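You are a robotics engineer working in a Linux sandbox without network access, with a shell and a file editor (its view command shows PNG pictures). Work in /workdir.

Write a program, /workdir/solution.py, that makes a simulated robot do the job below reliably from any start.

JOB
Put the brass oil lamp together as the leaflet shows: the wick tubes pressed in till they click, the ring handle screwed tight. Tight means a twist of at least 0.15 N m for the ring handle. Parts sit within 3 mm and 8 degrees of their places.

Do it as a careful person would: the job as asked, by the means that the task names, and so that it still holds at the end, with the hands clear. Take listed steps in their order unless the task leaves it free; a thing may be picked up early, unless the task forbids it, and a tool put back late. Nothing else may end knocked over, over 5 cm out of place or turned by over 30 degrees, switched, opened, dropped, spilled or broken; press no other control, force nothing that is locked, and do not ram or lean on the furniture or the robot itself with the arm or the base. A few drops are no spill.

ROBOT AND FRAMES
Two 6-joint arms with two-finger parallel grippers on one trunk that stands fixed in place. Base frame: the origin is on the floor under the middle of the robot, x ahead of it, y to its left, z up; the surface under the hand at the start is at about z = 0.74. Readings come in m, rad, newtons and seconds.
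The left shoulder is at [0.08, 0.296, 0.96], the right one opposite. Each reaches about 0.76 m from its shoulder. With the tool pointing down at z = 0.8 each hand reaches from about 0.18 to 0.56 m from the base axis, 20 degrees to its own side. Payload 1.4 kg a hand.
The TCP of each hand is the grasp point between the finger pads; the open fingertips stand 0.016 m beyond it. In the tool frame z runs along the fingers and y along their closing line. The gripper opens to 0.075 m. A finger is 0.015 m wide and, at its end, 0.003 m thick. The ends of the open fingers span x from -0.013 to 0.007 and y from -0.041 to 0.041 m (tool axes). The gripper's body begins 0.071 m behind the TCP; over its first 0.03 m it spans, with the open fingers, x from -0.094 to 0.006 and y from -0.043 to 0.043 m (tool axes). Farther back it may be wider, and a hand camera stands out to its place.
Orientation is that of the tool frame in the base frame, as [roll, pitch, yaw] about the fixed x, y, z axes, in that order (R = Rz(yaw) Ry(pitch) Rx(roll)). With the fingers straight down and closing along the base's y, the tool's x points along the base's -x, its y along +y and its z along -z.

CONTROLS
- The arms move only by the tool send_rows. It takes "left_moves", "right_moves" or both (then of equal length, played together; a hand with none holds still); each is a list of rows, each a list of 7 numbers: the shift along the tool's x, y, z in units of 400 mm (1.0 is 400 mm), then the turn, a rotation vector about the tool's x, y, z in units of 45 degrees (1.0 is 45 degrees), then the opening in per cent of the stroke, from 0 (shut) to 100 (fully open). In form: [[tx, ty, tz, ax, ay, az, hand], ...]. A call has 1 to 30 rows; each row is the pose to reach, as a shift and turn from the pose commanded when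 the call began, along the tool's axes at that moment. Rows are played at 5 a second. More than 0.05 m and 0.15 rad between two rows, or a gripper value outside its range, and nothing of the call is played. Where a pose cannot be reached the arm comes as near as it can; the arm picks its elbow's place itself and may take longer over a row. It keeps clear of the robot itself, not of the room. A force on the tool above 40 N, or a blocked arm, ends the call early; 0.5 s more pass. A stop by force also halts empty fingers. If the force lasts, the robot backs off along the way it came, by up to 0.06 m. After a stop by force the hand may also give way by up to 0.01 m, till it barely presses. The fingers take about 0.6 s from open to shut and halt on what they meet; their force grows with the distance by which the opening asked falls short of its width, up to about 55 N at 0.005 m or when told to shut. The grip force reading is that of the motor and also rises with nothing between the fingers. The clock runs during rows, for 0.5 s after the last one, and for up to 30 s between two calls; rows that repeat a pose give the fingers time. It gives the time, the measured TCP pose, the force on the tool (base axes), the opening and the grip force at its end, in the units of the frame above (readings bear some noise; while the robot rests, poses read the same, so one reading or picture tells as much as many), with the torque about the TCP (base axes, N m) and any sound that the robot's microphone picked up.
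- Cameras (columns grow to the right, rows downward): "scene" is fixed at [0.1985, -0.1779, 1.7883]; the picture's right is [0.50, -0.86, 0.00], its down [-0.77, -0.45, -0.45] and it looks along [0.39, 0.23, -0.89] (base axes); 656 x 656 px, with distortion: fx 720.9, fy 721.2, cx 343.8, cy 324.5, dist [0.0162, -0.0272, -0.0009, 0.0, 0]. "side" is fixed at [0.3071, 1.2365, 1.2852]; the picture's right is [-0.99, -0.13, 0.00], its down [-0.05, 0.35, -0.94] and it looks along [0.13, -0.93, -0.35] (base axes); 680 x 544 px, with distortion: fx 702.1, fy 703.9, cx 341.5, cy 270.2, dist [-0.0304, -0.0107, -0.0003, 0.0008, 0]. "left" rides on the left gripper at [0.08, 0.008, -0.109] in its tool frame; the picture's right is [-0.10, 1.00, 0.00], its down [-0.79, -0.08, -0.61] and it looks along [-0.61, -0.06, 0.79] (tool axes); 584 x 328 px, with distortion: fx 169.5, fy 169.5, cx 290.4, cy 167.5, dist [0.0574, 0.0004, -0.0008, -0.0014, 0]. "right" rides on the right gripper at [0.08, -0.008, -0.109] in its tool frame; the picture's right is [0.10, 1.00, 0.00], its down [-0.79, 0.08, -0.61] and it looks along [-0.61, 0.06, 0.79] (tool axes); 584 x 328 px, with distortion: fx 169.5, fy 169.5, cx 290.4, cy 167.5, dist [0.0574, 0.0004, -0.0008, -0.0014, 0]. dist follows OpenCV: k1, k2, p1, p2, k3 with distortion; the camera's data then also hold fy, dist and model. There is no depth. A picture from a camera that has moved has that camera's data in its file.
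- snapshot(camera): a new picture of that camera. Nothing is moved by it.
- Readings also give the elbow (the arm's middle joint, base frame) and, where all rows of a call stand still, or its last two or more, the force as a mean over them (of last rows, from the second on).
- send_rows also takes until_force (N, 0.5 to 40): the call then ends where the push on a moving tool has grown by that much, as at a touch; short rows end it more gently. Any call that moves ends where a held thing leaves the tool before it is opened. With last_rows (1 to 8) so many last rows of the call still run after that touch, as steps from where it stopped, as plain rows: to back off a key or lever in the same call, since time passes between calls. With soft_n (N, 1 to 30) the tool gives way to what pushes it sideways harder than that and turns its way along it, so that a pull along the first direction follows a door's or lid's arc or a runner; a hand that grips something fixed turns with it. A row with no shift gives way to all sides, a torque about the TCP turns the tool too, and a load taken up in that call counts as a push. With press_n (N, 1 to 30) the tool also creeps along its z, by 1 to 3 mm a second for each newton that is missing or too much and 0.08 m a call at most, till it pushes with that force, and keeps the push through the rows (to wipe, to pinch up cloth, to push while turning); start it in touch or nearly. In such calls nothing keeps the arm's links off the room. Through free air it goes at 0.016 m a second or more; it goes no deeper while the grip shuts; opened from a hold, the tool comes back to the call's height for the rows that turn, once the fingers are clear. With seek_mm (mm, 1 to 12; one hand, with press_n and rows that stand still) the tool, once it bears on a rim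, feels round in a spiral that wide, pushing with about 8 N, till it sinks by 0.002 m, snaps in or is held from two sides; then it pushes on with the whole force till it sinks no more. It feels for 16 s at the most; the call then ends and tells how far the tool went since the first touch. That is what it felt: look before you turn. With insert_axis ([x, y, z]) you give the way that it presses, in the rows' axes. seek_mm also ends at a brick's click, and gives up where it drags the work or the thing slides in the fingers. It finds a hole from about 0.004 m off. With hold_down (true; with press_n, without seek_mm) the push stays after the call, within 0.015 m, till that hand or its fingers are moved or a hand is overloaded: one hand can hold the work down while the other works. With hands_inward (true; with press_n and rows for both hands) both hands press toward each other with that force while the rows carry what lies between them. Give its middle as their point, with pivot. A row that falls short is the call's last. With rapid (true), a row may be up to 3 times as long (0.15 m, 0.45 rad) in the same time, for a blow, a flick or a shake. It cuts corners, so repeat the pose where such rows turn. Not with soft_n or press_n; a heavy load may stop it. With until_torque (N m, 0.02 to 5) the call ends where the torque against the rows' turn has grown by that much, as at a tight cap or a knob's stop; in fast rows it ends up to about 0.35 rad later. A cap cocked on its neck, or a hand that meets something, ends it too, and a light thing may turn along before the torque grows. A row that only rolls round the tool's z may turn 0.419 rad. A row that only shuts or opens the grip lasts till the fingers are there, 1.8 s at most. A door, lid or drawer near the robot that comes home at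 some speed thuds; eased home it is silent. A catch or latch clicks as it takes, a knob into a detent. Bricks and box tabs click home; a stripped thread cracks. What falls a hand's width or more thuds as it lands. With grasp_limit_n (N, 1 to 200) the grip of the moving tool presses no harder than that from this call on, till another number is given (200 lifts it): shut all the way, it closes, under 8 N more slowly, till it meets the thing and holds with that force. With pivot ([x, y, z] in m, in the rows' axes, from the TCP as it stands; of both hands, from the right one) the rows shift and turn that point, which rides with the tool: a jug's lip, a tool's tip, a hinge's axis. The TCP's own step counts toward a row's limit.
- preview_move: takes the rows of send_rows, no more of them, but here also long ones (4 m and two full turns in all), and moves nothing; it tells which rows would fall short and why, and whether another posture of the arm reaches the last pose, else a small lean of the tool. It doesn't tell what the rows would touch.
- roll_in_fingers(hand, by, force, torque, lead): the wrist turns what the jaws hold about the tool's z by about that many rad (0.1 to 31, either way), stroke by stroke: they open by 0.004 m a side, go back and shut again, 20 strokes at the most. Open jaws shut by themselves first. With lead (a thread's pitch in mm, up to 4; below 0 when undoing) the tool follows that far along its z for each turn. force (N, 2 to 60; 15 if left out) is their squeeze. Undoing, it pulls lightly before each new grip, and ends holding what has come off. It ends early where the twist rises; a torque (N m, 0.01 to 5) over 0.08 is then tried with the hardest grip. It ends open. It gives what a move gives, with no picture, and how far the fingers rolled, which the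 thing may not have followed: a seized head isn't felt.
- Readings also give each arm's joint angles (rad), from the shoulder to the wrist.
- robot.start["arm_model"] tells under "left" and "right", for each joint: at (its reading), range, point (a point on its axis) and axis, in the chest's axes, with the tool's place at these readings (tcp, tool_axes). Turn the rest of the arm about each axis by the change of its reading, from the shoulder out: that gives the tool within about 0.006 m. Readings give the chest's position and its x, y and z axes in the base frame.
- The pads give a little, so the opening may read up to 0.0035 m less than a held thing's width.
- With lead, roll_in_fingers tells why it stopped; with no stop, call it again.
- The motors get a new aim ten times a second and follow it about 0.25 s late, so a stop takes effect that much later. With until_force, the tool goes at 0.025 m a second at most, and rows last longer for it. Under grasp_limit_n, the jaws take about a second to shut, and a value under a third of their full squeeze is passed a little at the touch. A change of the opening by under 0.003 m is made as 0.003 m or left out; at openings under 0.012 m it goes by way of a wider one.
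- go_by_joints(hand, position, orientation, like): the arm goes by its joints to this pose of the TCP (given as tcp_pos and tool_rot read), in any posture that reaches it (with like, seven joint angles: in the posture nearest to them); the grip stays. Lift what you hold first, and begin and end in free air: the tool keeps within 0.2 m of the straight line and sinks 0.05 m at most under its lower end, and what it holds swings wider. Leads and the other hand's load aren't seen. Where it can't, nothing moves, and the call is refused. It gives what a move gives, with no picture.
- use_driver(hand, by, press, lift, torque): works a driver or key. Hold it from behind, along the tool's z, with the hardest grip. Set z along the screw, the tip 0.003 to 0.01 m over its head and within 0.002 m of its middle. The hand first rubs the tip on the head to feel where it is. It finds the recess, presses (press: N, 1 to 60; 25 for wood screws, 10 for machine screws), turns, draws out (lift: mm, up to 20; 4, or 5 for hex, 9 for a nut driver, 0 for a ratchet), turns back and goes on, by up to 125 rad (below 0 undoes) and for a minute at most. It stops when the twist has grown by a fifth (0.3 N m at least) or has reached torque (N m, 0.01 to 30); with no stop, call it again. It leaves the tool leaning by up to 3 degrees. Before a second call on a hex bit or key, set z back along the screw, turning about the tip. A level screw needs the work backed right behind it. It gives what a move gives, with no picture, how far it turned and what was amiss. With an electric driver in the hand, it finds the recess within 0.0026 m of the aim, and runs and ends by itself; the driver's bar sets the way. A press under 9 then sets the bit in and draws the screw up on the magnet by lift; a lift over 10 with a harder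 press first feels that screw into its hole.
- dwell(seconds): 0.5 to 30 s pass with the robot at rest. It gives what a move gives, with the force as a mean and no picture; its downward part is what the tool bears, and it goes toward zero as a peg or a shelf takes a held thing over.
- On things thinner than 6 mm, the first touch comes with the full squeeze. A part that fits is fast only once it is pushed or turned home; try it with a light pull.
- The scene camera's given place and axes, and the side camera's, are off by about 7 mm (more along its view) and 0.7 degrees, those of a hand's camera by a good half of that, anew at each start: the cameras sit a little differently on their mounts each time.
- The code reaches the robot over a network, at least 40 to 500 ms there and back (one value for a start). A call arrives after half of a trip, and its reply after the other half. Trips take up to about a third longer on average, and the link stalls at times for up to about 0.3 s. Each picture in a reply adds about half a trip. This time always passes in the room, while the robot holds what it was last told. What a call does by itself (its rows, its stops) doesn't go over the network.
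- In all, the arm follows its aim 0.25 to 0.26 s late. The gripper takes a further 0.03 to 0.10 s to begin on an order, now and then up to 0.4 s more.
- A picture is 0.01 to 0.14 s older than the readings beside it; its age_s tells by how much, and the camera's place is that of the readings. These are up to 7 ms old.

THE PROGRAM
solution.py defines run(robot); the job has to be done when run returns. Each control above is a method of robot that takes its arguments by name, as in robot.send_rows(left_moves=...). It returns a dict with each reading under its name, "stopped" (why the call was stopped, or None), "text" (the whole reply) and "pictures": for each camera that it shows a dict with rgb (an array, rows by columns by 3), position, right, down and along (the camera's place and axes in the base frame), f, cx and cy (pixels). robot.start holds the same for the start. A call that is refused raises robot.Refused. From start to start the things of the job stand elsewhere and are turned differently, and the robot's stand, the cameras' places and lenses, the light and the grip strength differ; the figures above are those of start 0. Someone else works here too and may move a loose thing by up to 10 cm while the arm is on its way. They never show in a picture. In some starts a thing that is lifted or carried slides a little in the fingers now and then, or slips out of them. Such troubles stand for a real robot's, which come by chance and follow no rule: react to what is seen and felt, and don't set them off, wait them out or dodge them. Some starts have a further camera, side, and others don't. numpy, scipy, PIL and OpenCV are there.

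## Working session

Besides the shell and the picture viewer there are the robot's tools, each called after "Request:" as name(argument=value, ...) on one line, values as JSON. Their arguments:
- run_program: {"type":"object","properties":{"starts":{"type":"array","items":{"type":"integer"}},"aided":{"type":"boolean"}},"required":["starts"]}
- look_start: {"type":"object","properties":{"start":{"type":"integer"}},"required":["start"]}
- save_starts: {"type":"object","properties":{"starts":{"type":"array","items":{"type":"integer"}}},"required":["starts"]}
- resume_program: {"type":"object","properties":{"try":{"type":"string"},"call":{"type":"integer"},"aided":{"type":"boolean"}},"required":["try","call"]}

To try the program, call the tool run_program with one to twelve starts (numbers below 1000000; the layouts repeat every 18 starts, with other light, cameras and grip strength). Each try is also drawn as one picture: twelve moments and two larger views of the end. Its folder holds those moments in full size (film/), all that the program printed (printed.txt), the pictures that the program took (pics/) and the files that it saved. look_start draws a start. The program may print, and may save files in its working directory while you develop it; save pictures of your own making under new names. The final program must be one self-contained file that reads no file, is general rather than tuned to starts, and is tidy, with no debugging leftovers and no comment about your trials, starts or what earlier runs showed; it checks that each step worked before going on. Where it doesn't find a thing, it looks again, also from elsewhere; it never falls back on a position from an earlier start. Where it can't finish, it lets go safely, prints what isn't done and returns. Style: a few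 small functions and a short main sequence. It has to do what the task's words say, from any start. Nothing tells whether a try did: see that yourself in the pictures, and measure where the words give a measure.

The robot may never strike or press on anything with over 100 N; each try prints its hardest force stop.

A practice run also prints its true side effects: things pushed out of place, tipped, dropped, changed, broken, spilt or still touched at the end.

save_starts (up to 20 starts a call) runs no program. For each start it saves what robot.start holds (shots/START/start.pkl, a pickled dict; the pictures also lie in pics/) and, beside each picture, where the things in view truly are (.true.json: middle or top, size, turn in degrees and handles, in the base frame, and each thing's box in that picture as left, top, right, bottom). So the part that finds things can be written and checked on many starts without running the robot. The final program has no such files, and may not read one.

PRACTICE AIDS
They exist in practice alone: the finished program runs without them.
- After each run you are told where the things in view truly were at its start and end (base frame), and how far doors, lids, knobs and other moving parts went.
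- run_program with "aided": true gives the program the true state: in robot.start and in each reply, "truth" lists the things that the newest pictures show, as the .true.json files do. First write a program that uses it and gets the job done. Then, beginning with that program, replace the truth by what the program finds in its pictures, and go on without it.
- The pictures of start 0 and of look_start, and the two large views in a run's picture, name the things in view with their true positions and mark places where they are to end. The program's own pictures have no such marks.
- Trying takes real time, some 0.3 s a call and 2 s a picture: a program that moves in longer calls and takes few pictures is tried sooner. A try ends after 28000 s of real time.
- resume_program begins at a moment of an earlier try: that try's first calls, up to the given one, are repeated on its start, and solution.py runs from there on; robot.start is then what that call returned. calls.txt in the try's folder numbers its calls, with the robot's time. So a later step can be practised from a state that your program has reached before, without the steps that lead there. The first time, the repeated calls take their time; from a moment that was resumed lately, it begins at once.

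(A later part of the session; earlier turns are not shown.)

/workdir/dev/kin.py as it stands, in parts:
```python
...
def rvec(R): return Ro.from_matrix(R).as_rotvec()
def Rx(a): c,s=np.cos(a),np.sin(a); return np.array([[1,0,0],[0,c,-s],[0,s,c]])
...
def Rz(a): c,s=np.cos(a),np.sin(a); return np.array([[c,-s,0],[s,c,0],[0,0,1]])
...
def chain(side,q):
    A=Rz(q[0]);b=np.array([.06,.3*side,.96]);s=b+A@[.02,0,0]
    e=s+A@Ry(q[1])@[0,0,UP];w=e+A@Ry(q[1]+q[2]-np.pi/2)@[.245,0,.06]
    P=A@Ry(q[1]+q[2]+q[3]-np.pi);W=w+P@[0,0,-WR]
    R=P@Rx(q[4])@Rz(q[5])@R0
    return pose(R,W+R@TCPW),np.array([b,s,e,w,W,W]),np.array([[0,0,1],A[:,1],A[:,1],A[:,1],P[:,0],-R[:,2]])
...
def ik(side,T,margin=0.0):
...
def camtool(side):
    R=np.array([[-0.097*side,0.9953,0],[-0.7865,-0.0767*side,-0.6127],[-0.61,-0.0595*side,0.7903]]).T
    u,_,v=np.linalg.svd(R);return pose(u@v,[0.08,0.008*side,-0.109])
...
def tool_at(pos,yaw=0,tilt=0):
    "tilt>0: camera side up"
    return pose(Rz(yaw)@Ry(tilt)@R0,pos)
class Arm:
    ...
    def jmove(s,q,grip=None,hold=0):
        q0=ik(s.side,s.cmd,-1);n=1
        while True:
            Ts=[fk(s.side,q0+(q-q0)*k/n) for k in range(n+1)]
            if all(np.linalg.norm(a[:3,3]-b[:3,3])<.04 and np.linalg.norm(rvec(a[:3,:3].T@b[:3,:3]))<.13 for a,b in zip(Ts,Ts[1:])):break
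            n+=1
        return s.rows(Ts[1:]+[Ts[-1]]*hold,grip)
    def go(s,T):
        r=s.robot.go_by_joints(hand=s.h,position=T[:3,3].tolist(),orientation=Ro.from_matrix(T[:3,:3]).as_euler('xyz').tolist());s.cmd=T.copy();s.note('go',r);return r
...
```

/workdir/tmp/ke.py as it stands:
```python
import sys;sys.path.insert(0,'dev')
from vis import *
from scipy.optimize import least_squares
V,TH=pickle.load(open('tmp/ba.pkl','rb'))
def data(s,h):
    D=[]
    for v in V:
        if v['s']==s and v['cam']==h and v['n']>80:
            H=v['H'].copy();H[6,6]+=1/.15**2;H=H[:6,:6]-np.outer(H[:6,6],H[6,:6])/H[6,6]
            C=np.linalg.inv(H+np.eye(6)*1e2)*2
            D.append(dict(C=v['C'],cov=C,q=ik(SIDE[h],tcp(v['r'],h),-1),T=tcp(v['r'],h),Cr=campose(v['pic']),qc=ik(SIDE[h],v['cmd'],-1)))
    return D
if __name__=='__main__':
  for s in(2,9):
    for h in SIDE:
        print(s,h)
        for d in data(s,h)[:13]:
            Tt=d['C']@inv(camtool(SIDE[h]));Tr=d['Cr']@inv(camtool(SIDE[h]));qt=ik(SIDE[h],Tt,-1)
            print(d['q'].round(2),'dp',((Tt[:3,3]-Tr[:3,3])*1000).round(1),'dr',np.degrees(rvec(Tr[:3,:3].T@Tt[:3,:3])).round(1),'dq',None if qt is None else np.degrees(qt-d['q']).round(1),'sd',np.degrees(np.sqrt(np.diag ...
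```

```bash
cd /workdir; cat > tmp/ke2.py <<'E'
import sys;sys.path.insert(0,'dev');sys.path.insert(0,'tmp')
from ke import *
def torque(side,q):
    T,P,A=chain(side,q);m=[(1.5,(P[1]+P[2])/2,2),(1.0,(P[2]+P[3])/2,3),(.45,P[3]*.5+P[4]*.5,4),(.9,P[4]+T[:3,2]*.05,5)]
    t=np.zeros(6)
    for w,c,k in m:
        for j in range(k):t[j]+=np.cross(c-P[j],[0,0,-9.81*w])@A[j]
    return t
def basis(side,d,terms):
    "columns: world twist at tcp"
    q=d['q'];J=jac(side,q);T=fk(side,q);R=T[:3,:3];p=T[:3,3];B=[];S=[];N=[]
    Jr=J.copy();Jr[:3]=0;Jp=J.copy();Jp[3:]=0;R6=np.kron(np.eye(2),R)
    def add(n,M,s):
        if n in terms:B.append(M);S.extend(np.broadcast_to(s,M.shape[1]));N.extend([n]*M.shape[1])
    add('tool',R6,[.005]*3+[.01]*3);add('off',J,.04);add('offR',Jr,.04);add('offP',Jp,.02)
    add('grav',(J*torque(side,q))[:,1:5],.01);add('gravR',(Jr*torque(side,q))[:,1:5],.01)
    add('base',np.eye(6)[:,:3],.01);add('baseR',np.eye(6)[:,3:],.03)
    add('scale',J*(q-[0,.7,1.3,.8,0,0]),.02);add('scaleR',Jr*(q-[0,.7,1.3,.8,0,0]),.02)
    add('sin',np.c_[J*np.sin(q),J*np.cos(q)],.02)
    add('play',J*np.sign(d['qc']-q),.01);add('soft',J*(d['qc']-q),1.)
    r=p-[.4,.2*side,.9]
    add('lin',np.hstack([np.eye(6)[:,:3]*a for a in r]),.03);add('linR',np.hstack([np.eye(6)[:,3:]*a for a in r]),.1)
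    add('quad',np.hstack([np.eye(6)[:,:3]*r[i]*r[j] for i in range(3) for j in range(i+1)]),.1)
    add('rad',np.r_[np.array([np.cos(q[0]),np.sin(q[0]),0]),0,0,0][:,None],.01)
    return np.hstack(B),np.array(S),N
def err(side,d):
    K=camtool(side);Tt=d['C']@inv(K);Tr=d['Cr']@inv(K)
    e=np.r_[Tt[:3,3]-Tr[:3,3],rvec(Tt[:3,:3]@Tr[:3,:3].T)]
    R=d['C'][:3,:3];t=inv(K)[:3,3];M=np.block([[R,R@np.cross(t,np.eye(3))],[np.zeros((3,3)),R]])
    return e,M@d['cov']@M.T
def fit(s,h,terms,verbose=False):
    side=SIDE[h];D=data(s,h);E=[err(side,d) for d in D];B=[basis(side,d,terms) for d in D];S=B[0][1]
    W=[np.linalg.inv(np.linalg.cholesky(c+np.diag([.0004**2]*3+[.002**2]*3))) for e,c in E];w=np.ones(len(D))
    for it in range(8):
        A=np.vstack([k*a@b[0]*S for k,a,b in zip(w,W,B)]);y=np.concatenate([k*a@e[0] for k,a,e in zip(w,W,E)])
        Hi=np.linalg.inv(A.T@A+np.eye(len(S)));x=Hi@A.T@y
        r=np.array([e[0]-b[0]@(x*S) for e,b in zip(E,B)]);chi=np.array([np.linalg.norm(a@k)/6**.5 for a,k in zip(W,r)]);w=1/np.sqrt(1+(chi/max(2*np.median(chi),1))**4)
    loo=[]
    for i in range(len(D)):
        a=A[6*i:6*i+6];x2=x-Hi@a.T@np.linalg.solve(np.eye(6)-a@Hi@a.T,y[6*i:6*i+6]-a@x);loo.append(E[i][0]-B[i][0]@(x2*S))
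    loo=np.array(loo)
    if verbose:
        for t in terms:print('  ',t,(x*S*1000)[np.array(B[0][2])==t].round(1))
    return np.median(np.linalg.norm(loo[:,:3],axis=1))*1000,np.degrees(np.median(np.linalg.norm(loo[:,3:],axis=1))),np.median(chi)
if __name__=='__main__':
  for terms in['tool base baseR','tool off','tool off base','tool off base grav','tool off base grav rad','tool off base grav scale','tool off base grav sin','tool off base grav play','tool off base grav soft','tool offR base','tool offR base lin','tool offR offP base','tool offR base lin gravR','tool offR base lin quad gravR','tool offR offP base lin gravR grav','tool baseR linR base lin']:
    print(terms.ljust(40),' | '.join('%.1f %.2f %.1f'%fit(s,h,terms.split()) for s in(2,9,13) for h in SIDE))
E
python tmp/ke2.py
```

```text
tool base baseR                          4.1 1.19 5.0 | 3.5 0.83 3.7 | 2.9 0.59 2.5 | 2.6 0.52 2.6 | 7.0 1.31 5.7 | 2.8 0.74 3.3
tool off                                 3.0 0.56 2.8 | 4.1 0.49 3.5 | 2.9 0.48 2.6 | 2.8 0.45 2.0 | 6.5 0.56 4.8 | 2.8 0.53 2.9
tool off base                            1.8 0.48 1.8 | 1.4 0.42 1.5 | 2.8 0.48 2.1 | 1.8 0.42 1.7 | 1.9 0.43 1.7 | 1.9 0.46 1.9
tool off base grav                       1.8 0.45 1.5 | 1.6 0.39 1.3 | 2.4 0.50 2.0 | 1.5 0.34 1.4 | 1.6 0.47 1.4 | 1.9 0.41 1.8
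tool off base grav rad                   1.7 0.43 1.4 | 1.6 0.39 1.3 | 2.5 0.48 2.0 | 1.5 0.34 1.4 | 1.6 0.47 1.4 | 1.9 0.41 1.8
tool off base grav scale                 2.2 0.43 1.7 | 1.5 0.41 1.3 | 2.2 0.49 1.6 | 1.9 0.36 1.4 | 1.6 0.46 1.3 | 1.6 0.42 1.6
tool off base grav sin                   2.3 0.46 1.7 | 1.6 0.41 1.3 | 2.0 0.43 1.6 | 1.6 0.37 1.2 | 1.7 0.41 1.5 | 1.6 0.44 1.6
tool off base grav play                  1.7 0.39 1.4 | 1.6 0.40 1.3 | 2.3 0.49 1.8 | 1.6 0.41 1.4 | 1.7 0.48 1.3 | 1.7 0.39 1.5
tool off base grav soft                  1.5 0.37 1.5 | 1.5 0.38 1.3 | 2.3 0.50 1.6 | 1.4 0.39 1.4 | 1.6 0.48 1.3 | 1.8 0.40 1.6
tool offR base                           3.8 0.42 3.9 | 3.6 0.48 2.6 | 3.0 0.41 2.3 | 2.4 0.31 1.9 | 7.4 0.54 5.9 | 2.9 0.34 2.8
tool offR base lin                       1.8 0.38 1.7 | 2.6 0.41 1.6 | 1.7 0.41 1.4 | 2.2 0.38 1.9 | 4.8 0.52 3.7 | 2.3 0.34 2.0
tool offR offP base                      1.8 0.36 1.7 | 1.6 0.36 1.4 | 2.6 0.42 2.0 | 1.8 0.37 1.4 | 1.8 0.43 1.6 | 1.5 0.37 1.3
tool offR base lin gravR                 1.9 0.40 1.7 | 2.5 0.38 1.5 | 1.7 0.39 1.4 | 2.2 0.33 1.7 | 4.7 0.58 3.1 | 2.4 0.34 1.7
tool offR base lin quad gravR            2.6 0.41 1.5 | 2.8 0.38 1.4 | 1.9 0.40 1.2 | 2.3 0.33 1.3 | 4.5 0.51 2.3 | 2.7 0.36 1.5
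tool offR offP base lin gravR grav       0.9 0.41 1.3 | 1.4 0.36 1.2 | 1.5 0.38 1.2 | 1.6 0.30 1.1 | 1.5 0.47 1.3 | 1.3 0.32 1.3
tool baseR linR base lin                 1.7 0.35 1.4 | 2.3 0.46 1.8 | 1.8 0.37 1.1 | 2.1 0.33 1.6 | 4.9 0.76 3.3 | 2.4 0.42 1.6
```

```bash
cd /workdir; python - <<'E'
s=open('tmp/ke2.py').read()
s=s.replace("    return np.hstack(B),np.array(S),N","""    T_,P,A=chain(side,q)
    ln=[(P[2]-P[1]),(P[3]-P[2]),(P[4]-P[3])]
    add('len',np.array([np.r_[a/np.linalg.norm(a),0,0,0] for a in ln]).T,.003)
    add('gsign',J*np.tanh(torque(side,q)/.1),.01)
    def tw(a,c):return np.r_[np.cross(a,p-c),a]
    add('bend',np.array([tw(a,c) for a,c in[(np.eye(3)[0],P[0]),(np.eye(3)[1],P[0])]]).T,.01)
    rad=np.array([np.cos(q[0]),np.sin(q[0]),0]);u=[a/np.linalg.norm(a) for a in ln]
    add('axes',np.array([tw(rad,P[1]),tw(u[0],P[2]),tw(np.cross(u[0],A[1]),P[2]),tw(u[1],P[3]),tw(np.cross(u[1],A[1]),P[3]),tw(u[2],P[4]),tw(np.cross(A[4],A[5]),P[4])]).T,.005)
    add('sin2',np.c_[J*np.sin(2*q),J*np.cos(2*q)],.005)
    add('sin3',np.c_[J*np.sin(3*q),J*np.cos(3*q)],.004)
    add('sinp',np.eye(6)[:,:3]@np.hstack([np.eye(3)*f(a*12) for a in r for f in(np.sin,np.cos)]),.001)
    return np.hstack(B),np.array(S),N""")
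i=s.index("if __name__")
s=s[:i]+"""if __name__=='__main__':
  b='tool off base grav '
  for terms in[b]+[b+t for t in('len','gsign','bend','axes','sin2','sin3','lin','sinp','offP','offP lin','lin sinp','bend lin soft','bend lin play gsign len')]:
    print(terms.ljust(44),' | '.join('%.1f %.2f %.1f'%fit(s,h,terms.split()) for s in(2,9,13) for h in SIDE))
  for s in(2,9,13):
    for h in SIDE:print(s,h);fit(s,h,'tool off base grav lin soft'.split(),True)
"""
open('tmp/ke2.py','w').write(s)
E
python tmp/ke2.py
```

```text
tool off base grav                           1.8 0.45 1.5 | 1.6 0.39 1.3 | 2.4 0.50 2.0 | 1.5 0.34 1.4 | 1.6 0.47 1.4 | 1.9 0.41 1.8
tool off base grav len                       2.1 0.46 1.8 | 1.7 0.40 1.2 | 2.4 0.52 2.1 | 1.8 0.33 1.4 | 1.8 0.49 1.5 | 1.8 0.42 1.7
tool off base grav gsign                     1.5 0.37 1.2 | 1.5 0.42 1.2 | 2.3 0.51 1.9 | 1.6 0.33 1.4 | 1.5 0.48 1.4 | 1.7 0.43 1.6
tool off base grav bend                      0.8 0.19 0.8 | 1.1 0.22 0.9 | 1.2 0.22 1.0 | 1.5 0.25 1.1 | 1.4 0.33 1.1 | 1.5 0.22 1.2
tool off base grav axes                      1.6 0.36 1.3 | 1.6 0.38 1.2 | 2.1 0.46 1.6 | 1.7 0.32 1.4 | 1.5 0.47 1.4 | 1.7 0.38 1.7
tool off base grav sin2                      2.4 0.46 1.6 | 1.7 0.43 1.3 | 2.0 0.45 1.7 | 1.6 0.38 1.2 | 1.6 0.41 1.5 | 1.7 0.46 1.6
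tool off base grav sin3                      2.4 0.47 1.6 | 1.7 0.39 1.3 | 2.1 0.45 1.7 | 1.6 0.39 1.3 | 1.7 0.51 1.4 | 1.5 0.41 1.6
tool off base grav lin                       0.9 0.41 1.3 | 1.4 0.39 1.3 | 1.5 0.40 1.5 | 1.7 0.31 1.2 | 1.5 0.49 1.4 | 1.7 0.35 1.4
tool off base grav sinp                      1.1 0.39 1.3 | 1.8 0.36 1.2 | 1.4 0.39 1.1 | 1.8 0.31 1.2 | 1.7 0.50 1.3 | 1.5 0.34 1.3
tool off base grav offP                      1.7 0.42 1.4 | 1.4 0.38 1.3 | 2.5 0.42 1.9 | 1.5 0.31 1.3 | 1.6 0.49 1.3 | 1.5 0.35 1.5
tool off base grav offP lin                  0.9 0.41 1.3 | 1.3 0.37 1.2 | 1.6 0.40 1.4 | 1.6 0.30 1.2 | 1.5 0.50 1.3 | 1.4 0.35 1.3
tool off base grav lin sinp                  0.8 0.41 1.2 | 1.5 0.36 1.2 | 1.4 0.39 1.1 | 1.8 0.30 1.2 | 1.7 0.49 1.3 | 1.7 0.35 1.3
tool off base grav bend lin soft             0.7 0.18 0.6 | 1.3 0.22 0.8 | 1.4 0.21 0.7 | 1.4 0.24 0.8 | 1.5 0.27 1.1 | 1.5 0.22 1.1
tool off base grav bend lin play gsign len   0.9 0.17 0.6 | 1.2 0.19 0.8 | 1.4 0.19 0.7 | 1.2 0.20 0.7 | 1.5 0.34 1.0 | 1.3 0.25 0.9
2 left
   tool [ 1.2  1.7 -4.1 -0.5 -8.9  2.2]
   off [  3.4  14.8  15.7  39.8   7.3 -39.4]
   base [ 9.9 -2.4  3.2]
   grav [ 0.1 -3.   0.3 12.6]
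   lin [ -5.5 -10.8   5.5   8.6  -2.7   9.7 -19.3   4.3   5. ]
   soft [ -50.2  -93.3  -74.8 -132.5  481.5  290.3]
2 right
   tool [ 1.5  1.6 -4.6 -4.3  3.2 -0.9]
   off [-11.3  -6.    6.4 -29.9  22.4  10.5]
   base [-6.7 -0.7  2.7]
   grav [ 0.6 -0.   2.   1.8]
   lin [ 2.8  5.6  4.  -6.9  2.3 -4.5 -9.2 -1.8  7.2]
   soft [-213.3   27.8  -25.9   29.6 -379.6 -211.3]
9 left
   tool [-4.8 -1.6  6.6  1.7  3.2  0.8]
   off [ 3.  -8.6 19.7  9.5 16.1 -8.6]
   base [ 3.7 -0.5  1.9]
   grav [ 0.6 -2.   7.7  0. ]
   lin [  4.2  -1.4   5.2   4.1   5.1  17.4 -10.7  -9.4  -1.3]
   soft [-174.9   82.5  127.5  -38.5  -31.9  143.9]
9 right
   tool [-3.7  2.1 -2.2 -0.5 -2.8 -0.6]
   off [-8.7 -3.5  2.3 22.3  7.3  4. ]
   base [6.2 1.3 1.6]
   grav [ 0.5  0.4  7.6 14.7]
   lin [ 4.  12.4  2.4 -6.1 -1.8 -8.4 -7.8  1.9  9.1]
   soft [-430.9  -51.3  -84.9 -267.7  447.4 -684.7]
13 left
   tool [ 0.5  1.7  1.4 -9.2 -3.4  2.5]
   off [ -3.9   0.3  -0.5  68.2  29.  -44.7]
   base [14.2 -2.5 -1.5]
   grav [ 0.4 -0.9 10.7 15.6]
   lin [  1.7  -9.8   2.7   5.5  -3.3   6.3 -13.6  -3.1  -3.3]
   soft [169.1 -21.2 -46.7 105.  563.  -52. ]
13 right
   tool [ -2.5  -1.8   3.5 -10.6  -0.3   0.9]
   off [ -0.2 -17.3   3.9  27.4  -0.3  -9.6]
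   base [ 8.1 -0.3 -0.9]
   grav [1.3 1.5 6.3 6.6]
   lin [ 6.7  2.9  7.1 -3.1 -0.5 -6.1 -3.4 -1.6  8.6]
   soft [ 356.6  -16.7  -36.6 -128.9  665.   105.7]
```

```bash
cd /workdir
cat > solution.py <<'E'
import sys;sys.path.insert(0,'/workdir/dev')
from kin import *
def run(robot):
    log=[];L=Arm(robot,'left',log);R=Arm(robot,'right',log)
    R.go(tool_at([.25,-.45,1.0]));arm=L
    T=tool_at([.40,.50,.90],0.5,0.0);arm.go(T);q0=ik(arm.side,T)
    for j in (0,1,2,3,4):
        seq=np.r_[np.arange(0,.0301,.002),np.arange(.028,-.0101,-.002)];out=[]
        for d in seq:
            q=q0.copy();q[j]+=d;r=arm.jmove(q);out.append((arm.q-q0)[j])
        print(arm.h,j,(np.array(out)*1000).round(0).astype(int).tolist())
    out=[]
    for k in range(12):
        arm.jmove(q0);out.append((arm.T[:3,3]-T[:3,3])*1000)
    print(np.round(out,1).T)
    for k in range(12):
        arm.jmove(q0+.04);arm.jmove(q0,hold=1);out[k]=(arm.T[:3,3]-T[:3,3])*1000
    print(np.round(out,1).T)
    pickle.dump(log,open('log.pkl','wb'))
E
```

```text
(no output)
```

Request:
run_program(starts=[2])

```text
start 2: the program ran to its end; ended at 226 s after 218 calls; force stops 0; side effects: none; picture: runs/008_start2/film.png
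truly, at the start (base frame, m): lamp foot middle [0.493, -0.064, 0.837], turned 8.0 degrees; lamp stem middle [0.447, 0.246, 0.775], turned 118.0 degrees; oil font middle [0.526, 0.102, 0.768], turned 172.0 degrees; font cover middle [0.298, -0.244, 0.753], turned 54.0 degrees; wick tube middle [0.337, -0.097, 0.749], turned 60.0 degrees; wick tube middle [0.573, -0.207, 0.749], turned 137.0 degrees; wick tube middle [0.599, -0.284, 0.749], turned 112.0 degrees; ring handle middle [0.38, -0.394, 0.748], turned 27.0 degrees; parts board middle [0.46, -0.315, 0.753], turned -90.0 degrees
truly, at the end (base frame, m): lamp foot middle [0.493, -0.064, 0.837], turned 8.0 degrees; lamp stem middle [0.447, 0.246, 0.775], turned 118.0 degrees; oil font middle [0.526, 0.102, 0.768], turned 172.0 degrees; font cover middle [0.298, -0.244, 0.753], turned 54.0 degrees; wick tube middle [0.337, -0.097, 0.749], turned 60.0 degrees; wick tube middle [0.573, -0.207, 0.749], turned 137.0 degrees; wick tube middle [0.599, -0.284, 0.749], turned 112.0 degrees; ring handle middle [0.38, -0.394, 0.748], turned 27.0 degrees; parts board middle [0.46, -0.315, 0.753], turned -90.0 degrees
left 0 [2, 2, 3, 7, 5, 9, 7, 9, 12, 12, 16, 17, 19, 21, 24, 26, 26, 26, 24, 24, 23, 21, 19, 19, 14, 14, 10, 9, 9, 5, 5, 2, 2, -2, -4, -5]
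left 1 [-10, -8, -8, -8, -1, -1, -1, -1, -1, 9, 9, 9, 9, 9, 20, 20, 20, 20, 20, 18, 20, 20, 20, 18, 18, 20, 18, 18, 18, 16, 16, 16, 16, 2, 4, 2]
left 2 [3, 3, 3, 6, 6, 10, 17, 17, 17, 17, 22, 25, 25, 31, 31, 32, 32, 24, 24, 24, 24, 24, 24, 15, 15, 11, 11, 3, 3, 3, 3, 4, 4, 4, 4, -3]
left 3 [-6, -4, -4, -4, -4, 1, 3, 3, 3, 3, 8, 12, 12, 12, 21, 21, 22, 21, 22, 22, 19, 17, 17, 17, 17, 17, 10, 10, 10, 1, 1, 1, 1, -9, -9, -7]
left 4 [-2, -2, 2, 2, 2, 2, 2, 9, 9, 9, 14, 14, 14, 14, 19, 19, 19, 19, 19, 17, 17, 17, 17, 17, 12, 10, 10, 7, 7, 7, 0, 0, 0, 0, 0, -5]
[[-0.3 -0.3 -0.3 -0.3 -0.3 -0.3 -0.3 -0.3 -0.3 -0.3 -0.3 -0.3]
 [-0.1 -0.1 -0.1  0.   0.   0.   0.   0.   0.   0.   0.   0. ]
 [-1.1 -1.1 -1.1 -1.1 -1.1 -1.1 -1.1 -1.1 -1.  -1.  -1.  -1. ]]
[[-4.5 -3.5 -4.6 -5.2 -6.3 -4.2 -2.7 -5.1 -4.5 -3.7 -3.5 -3.4]
 [ 0.   0.4 -1.  -0.9 -0.8 -0.5  0.3 -0.9  0.3 -0.5 -0.9 -1.1]
 [-6.7 -7.1 -7.8 -7.6 -8.8 -7.8 -8.4 -8.5 -8.1 -8.3 -9.1 -8.8]]
```

```bash
cd /workdir; ls; ls dev tmp runs; cat dev/kin.py
```

```text
dev
pics
runs
shots
solution.py
start0
tmp
dev:
__pycache__
kin.py
shapes.py
vis.py

runs:
002_start0
003_start0
003_start1
004_start0
005_start0
006_start13
006_start2
006_start9
008_start2

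tmp:
a.png
b.png
ba.pkl
ba0.py
ba1.py
k0.py
k1.py
ke.py
ke2.py
m0.png
m1.png
m2.png
mont.py
o.txt
par.pkl
tr.py
v1.py
v2.py
v3.py
v4.py
views.pkl
import numpy as np, pickle, cv2
from scipy.spatial.transform import Rotation as Ro
np.set_printoptions(precision=4,suppress=True,linewidth=170)
SIDE={'left':1,'right':-1}
R0=np.diag([-1.,1,-1])
def rot(v): return cv2.Rodrigues(np.asarray(v,float))[0]
def rvec(R): return Ro.from_matrix(R).as_rotvec()
def Rx(a): c,s=np.cos(a),np.sin(a); return np.array([[1,0,0],[0,c,-s],[0,s,c]])
def Ry(a): c,s=np.cos(a),np.sin(a); return np.array([[c,0,s],[0,1,0],[-s,0,c]])
def Rz(a): c,s=np.cos(a),np.sin(a); return np.array([[c,-s,0],[s,c,0],[0,0,1]])
def pose(R,p):
    T=np.eye(4);T[:3,:3]=R;T[:3,3]=p;return T
def inv(T): return pose(T[:3,:3].T,-T[:3,:3].T@T[:3,3])
UP,FORE,FA,WR=0.264,np.hypot(.245,.06),np.arctan2(.06,.245),0.074
TCPW=np.array([0.044,0,0.1663])
LO=np.array([-2.5,-1.536,0.035,-1.536,-1.536,-2.059]);HI=np.array([2.5,2.059,3.054,1.536,1.536,2.059])
def chain(side,q):
    A=Rz(q[0]);b=np.array([.06,.3*side,.96]);s=b+A@[.02,0,0]
    e=s+A@Ry(q[1])@[0,0,UP];w=e+A@Ry(q[1]+q[2]-np.pi/2)@[.245,0,.06]
    P=A@Ry(q[1]+q[2]+q[3]-np.pi);W=w+P@[0,0,-WR]
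    R=P@Rx(q[4])@Rz(q[5])@R0
    return pose(R,W+R@TCPW),np.array([b,s,e,w,W,W]),np.array([[0,0,1],A[:,1],A[:,1],A[:,1],P[:,0],-R[:,2]])
def fk(side,q): return chain(side,q)[0]
def jac(side,q):
    T,P,A=chain(side,q);return np.vstack([np.cross(A,T[:3,3]-P).T,A.T])
def ik(side,T,margin=0.0):
    R=T[:3,:3];W=T[:3,3]-R@TCPW-[.06,.3*side,.96]
    yaw=np.arctan2(W[1],W[0]);M=Rz(-yaw)@R@R0
    p=np.arctan2(M[0,2],M[2,2]);b=-np.arcsin(np.clip(M[1,2],-1,1));c=np.arctan2(M[1,0],M[1,1])
    x=np.hypot(W[0],W[1])-.02+WR*np.sin(p);z=W[2]+WR*np.cos(p);d=np.hypot(x,z)
    ce=(d*d-UP*UP-FORE*FORE)/(2*UP*FORE)
    if abs(ce)>1: return None
    e=np.arccos(ce);q1=np.arctan2(x,z)-np.arctan2(FORE*np.sin(e),UP+FORE*ce);q2=e+FA
    q=np.array([yaw,q1,q2,p+np.pi-q1-q2,b,c])
    if np.any(q<LO+margin) or np.any(q>HI-margin): return None
    return q
def joints(side,a): return np.array([-side*a[0],a[1],a[3],a[4],side*(a[5]-np.pi/2),side*a[6]])
def tcp(r,h): return pose(Ro.from_euler('xyz',r[h+'_tool_rot']).as_matrix(),r[h+'_tcp_pos'])
def campose(p):
    R=np.array([p['right'],p['down'],p['along']]).T;u,_,v=np.linalg.svd(R);return pose(u@v,p['position'])
def camtool(side):
    R=np.array([[-0.097*side,0.9953,0],[-0.7865,-0.0767*side,-0.6127],[-0.61,-0.0595*side,0.7903]]).T
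    u,_,v=np.linalg.svd(R);return pose(u@v,[0.08,0.008*side,-0.109])
def project(p,C,X):
    Y=(np.asarray(X)-C[:3,3])@C[:3,:3];x=Y[...,0]/Y[...,2];y=Y[...,1]/Y[...,2];r2=x*x+y*y
    k1,k2,p1,p2=p['dist'][:4];g=1+k1*r2+k2*r2*r2
    return np.stack([p['f']*(x*g+2*p1*x*y+p2*(r2+2*x*x))+p['cx'],p['fy']*(y*g+p1*(r2+2*y*y)+2*p2*x*y)+p['cy']],-1)
def tool_at(pos,yaw=0,tilt=0):
    "tilt>0: camera side up"
    return pose(Rz(yaw)@Ry(tilt)@R0,pos)
class Arm:
    def __init__(s,robot,h,log):
        s.robot=robot;s.h=h;s.side=SIDE[h];s.r=robot.start;s.cmd=tcp(s.r,h);s.grip=100;s.log=log
    def note(s,kind,r):
        s.r=r;s.log.append(dict(kind=kind,hand=s.h,cmd=s.cmd.copy(),grip=s.grip,r={k:v for k,v in r.items() if k!='pictures'}))
    @property
    def T(s): return tcp(s.r,s.h)
    @property
    def q(s): return joints(s.side,s.r[s.h+'_joint angles'])
    def rows(s,Ts,grip=None,**kw):
        if grip is not None:s.grip=grip
        for i in range(0,len(Ts),30):
            I=inv(s.cmd);rows=[]
            for T in Ts[i:i+30]:
                D=I@T;rows.append([*(D[:3,3]/.4).tolist(),*(rvec(D[:3,:3])/(np.pi/4)).tolist(),s.grip])
            r=s.robot.send_rows(**{s.h+'_moves':rows},**kw);s.cmd=T.copy();s.note('rows',r)
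            if r['stopped']: print('stopped',r['stopped']);break
        return r
    def line(s,T,grip=None,step=0.03,hold=0,**kw):
        A=s.cmd;d=T[:3,3]-A[:3,3];w=rvec(A[:3,:3].T@T[:3,:3]);n=int(max(np.linalg.norm(d)/step,np.linalg.norm(w)/0.12))+1
        return s.rows([pose(A[:3,:3]@rot(w*k/n),A[:3,3]+d*k/n) for k in range(1,n+1)]+[T]*hold,grip,**kw)
    def jmove(s,q,grip=None,hold=0):
        q0=ik(s.side,s.cmd,-1);n=1
        while True:
            Ts=[fk(s.side,q0+(q-q0)*k/n) for k in range(n+1)]
            if all(np.linalg.norm(a[:3,3]-b[:3,3])<.04 and np.linalg.norm(rvec(a[:3,:3].T@b[:3,:3]))<.13 for a,b in zip(Ts,Ts[1:])):break
            n+=1
        return s.rows(Ts[1:]+[Ts[-1]]*hold,grip)
    def go(s,T):
        r=s.robot.go_by_joints(hand=s.h,position=T[:3,3].tolist(),orientation=Ro.from_matrix(T[:3,:3]).as_euler('xyz').tolist());s.cmd=T.copy();s.note('go',r);return r
    def snap(s,cam=None,tag=''):
        r=s.robot.snapshot(camera=cam or s.h);p=r['pictures'][cam or s.h]
        s.log.append(dict(kind='pic',tag=tag,hand=s.h,cam=cam or s.h,pic=p,cmd=s.cmd.copy(),grip=s.grip,r={k:v for k,v in s.r.items() if k!='pictures'},truth=r.get('truth')));return p
def thing(r,name): return [t for t in r['truth'] if t['name']==name]
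def _balls():
    B=[]
    for sy in(-1,1):
        for x,y,z,r in[(-.003,.04,.01,.008),(-.01,.042,-.005,.012),(-.005,.048,-.025,.014),(-.03,.046,-.02,.014),(-.06,.048,-.04,.014),(-.085,.05,-.05,.014),(-.005,.052,-.05,.016),(-.04,.052,-.05,.016),(-.01,.035,-.075,.02),(-.075,.03,-.08,.025)]:B.append((x,y*sy,z,r))
    B+=[(-.01,0,-.075,.02),(-.044,0,-.09,.04),(-.044,0,-.13,.035),(-.044,0,-.17,.035),(.02,0,-.117,.012),(.05,0,-.117,.012),(.085,0,-.115,.022)]
    return np.array(B)
BALLS=_balls()
def balls(side,q):
    T,P,A=chain(side,q);X=BALLS[:,:3]@T[:3,:3].T+T[:3,3]
    o=[P[4]+A[4]*.065,P[3]]+[P[2]+(P[3]-P[2])*k/6 for k in range(6)]
    return np.vstack([X,o]),np.r_[BALLS[:,3],[.045]*8]
def clearance(side,q,things):
    X,r=balls(side,q);c=(X[:,2]-r-.74).min()
    c=min(c,(np.maximum(X[:,0]-.17,X[:,2]-.87)-r)[:-6].min())
    for t in things:
        cy=[(t['size'][0]/2+.005 if t['tilt']<30 else .035,t['foot_top_z'][1])]
        if t['name']=='lamp foot':cy=[(.06,.775),(.006,.935)]
        if t['name']=='parts board':cy=[(.09,.78)]
        if t['name']=='leaflet':continue
        for R,h in cy:
            a=np.hypot(*(X[:,:2]-t['centre'][:2]).T)-R;b=X[:,2]-h
            c=min(c,(np.hypot(np.maximum(a,0),np.maximum(b,0))-r).min())
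    return c
def all_truth(s):
    import json,glob
    T={}
    for f in glob.glob(f'/workdir/shots/{s%18}/pics/*.true.json'):
        for t in json.load(open(f))['things']:T[(t['name'],tuple(t['centre']))]=t
    return [T[k] for k in sorted(T)]
```

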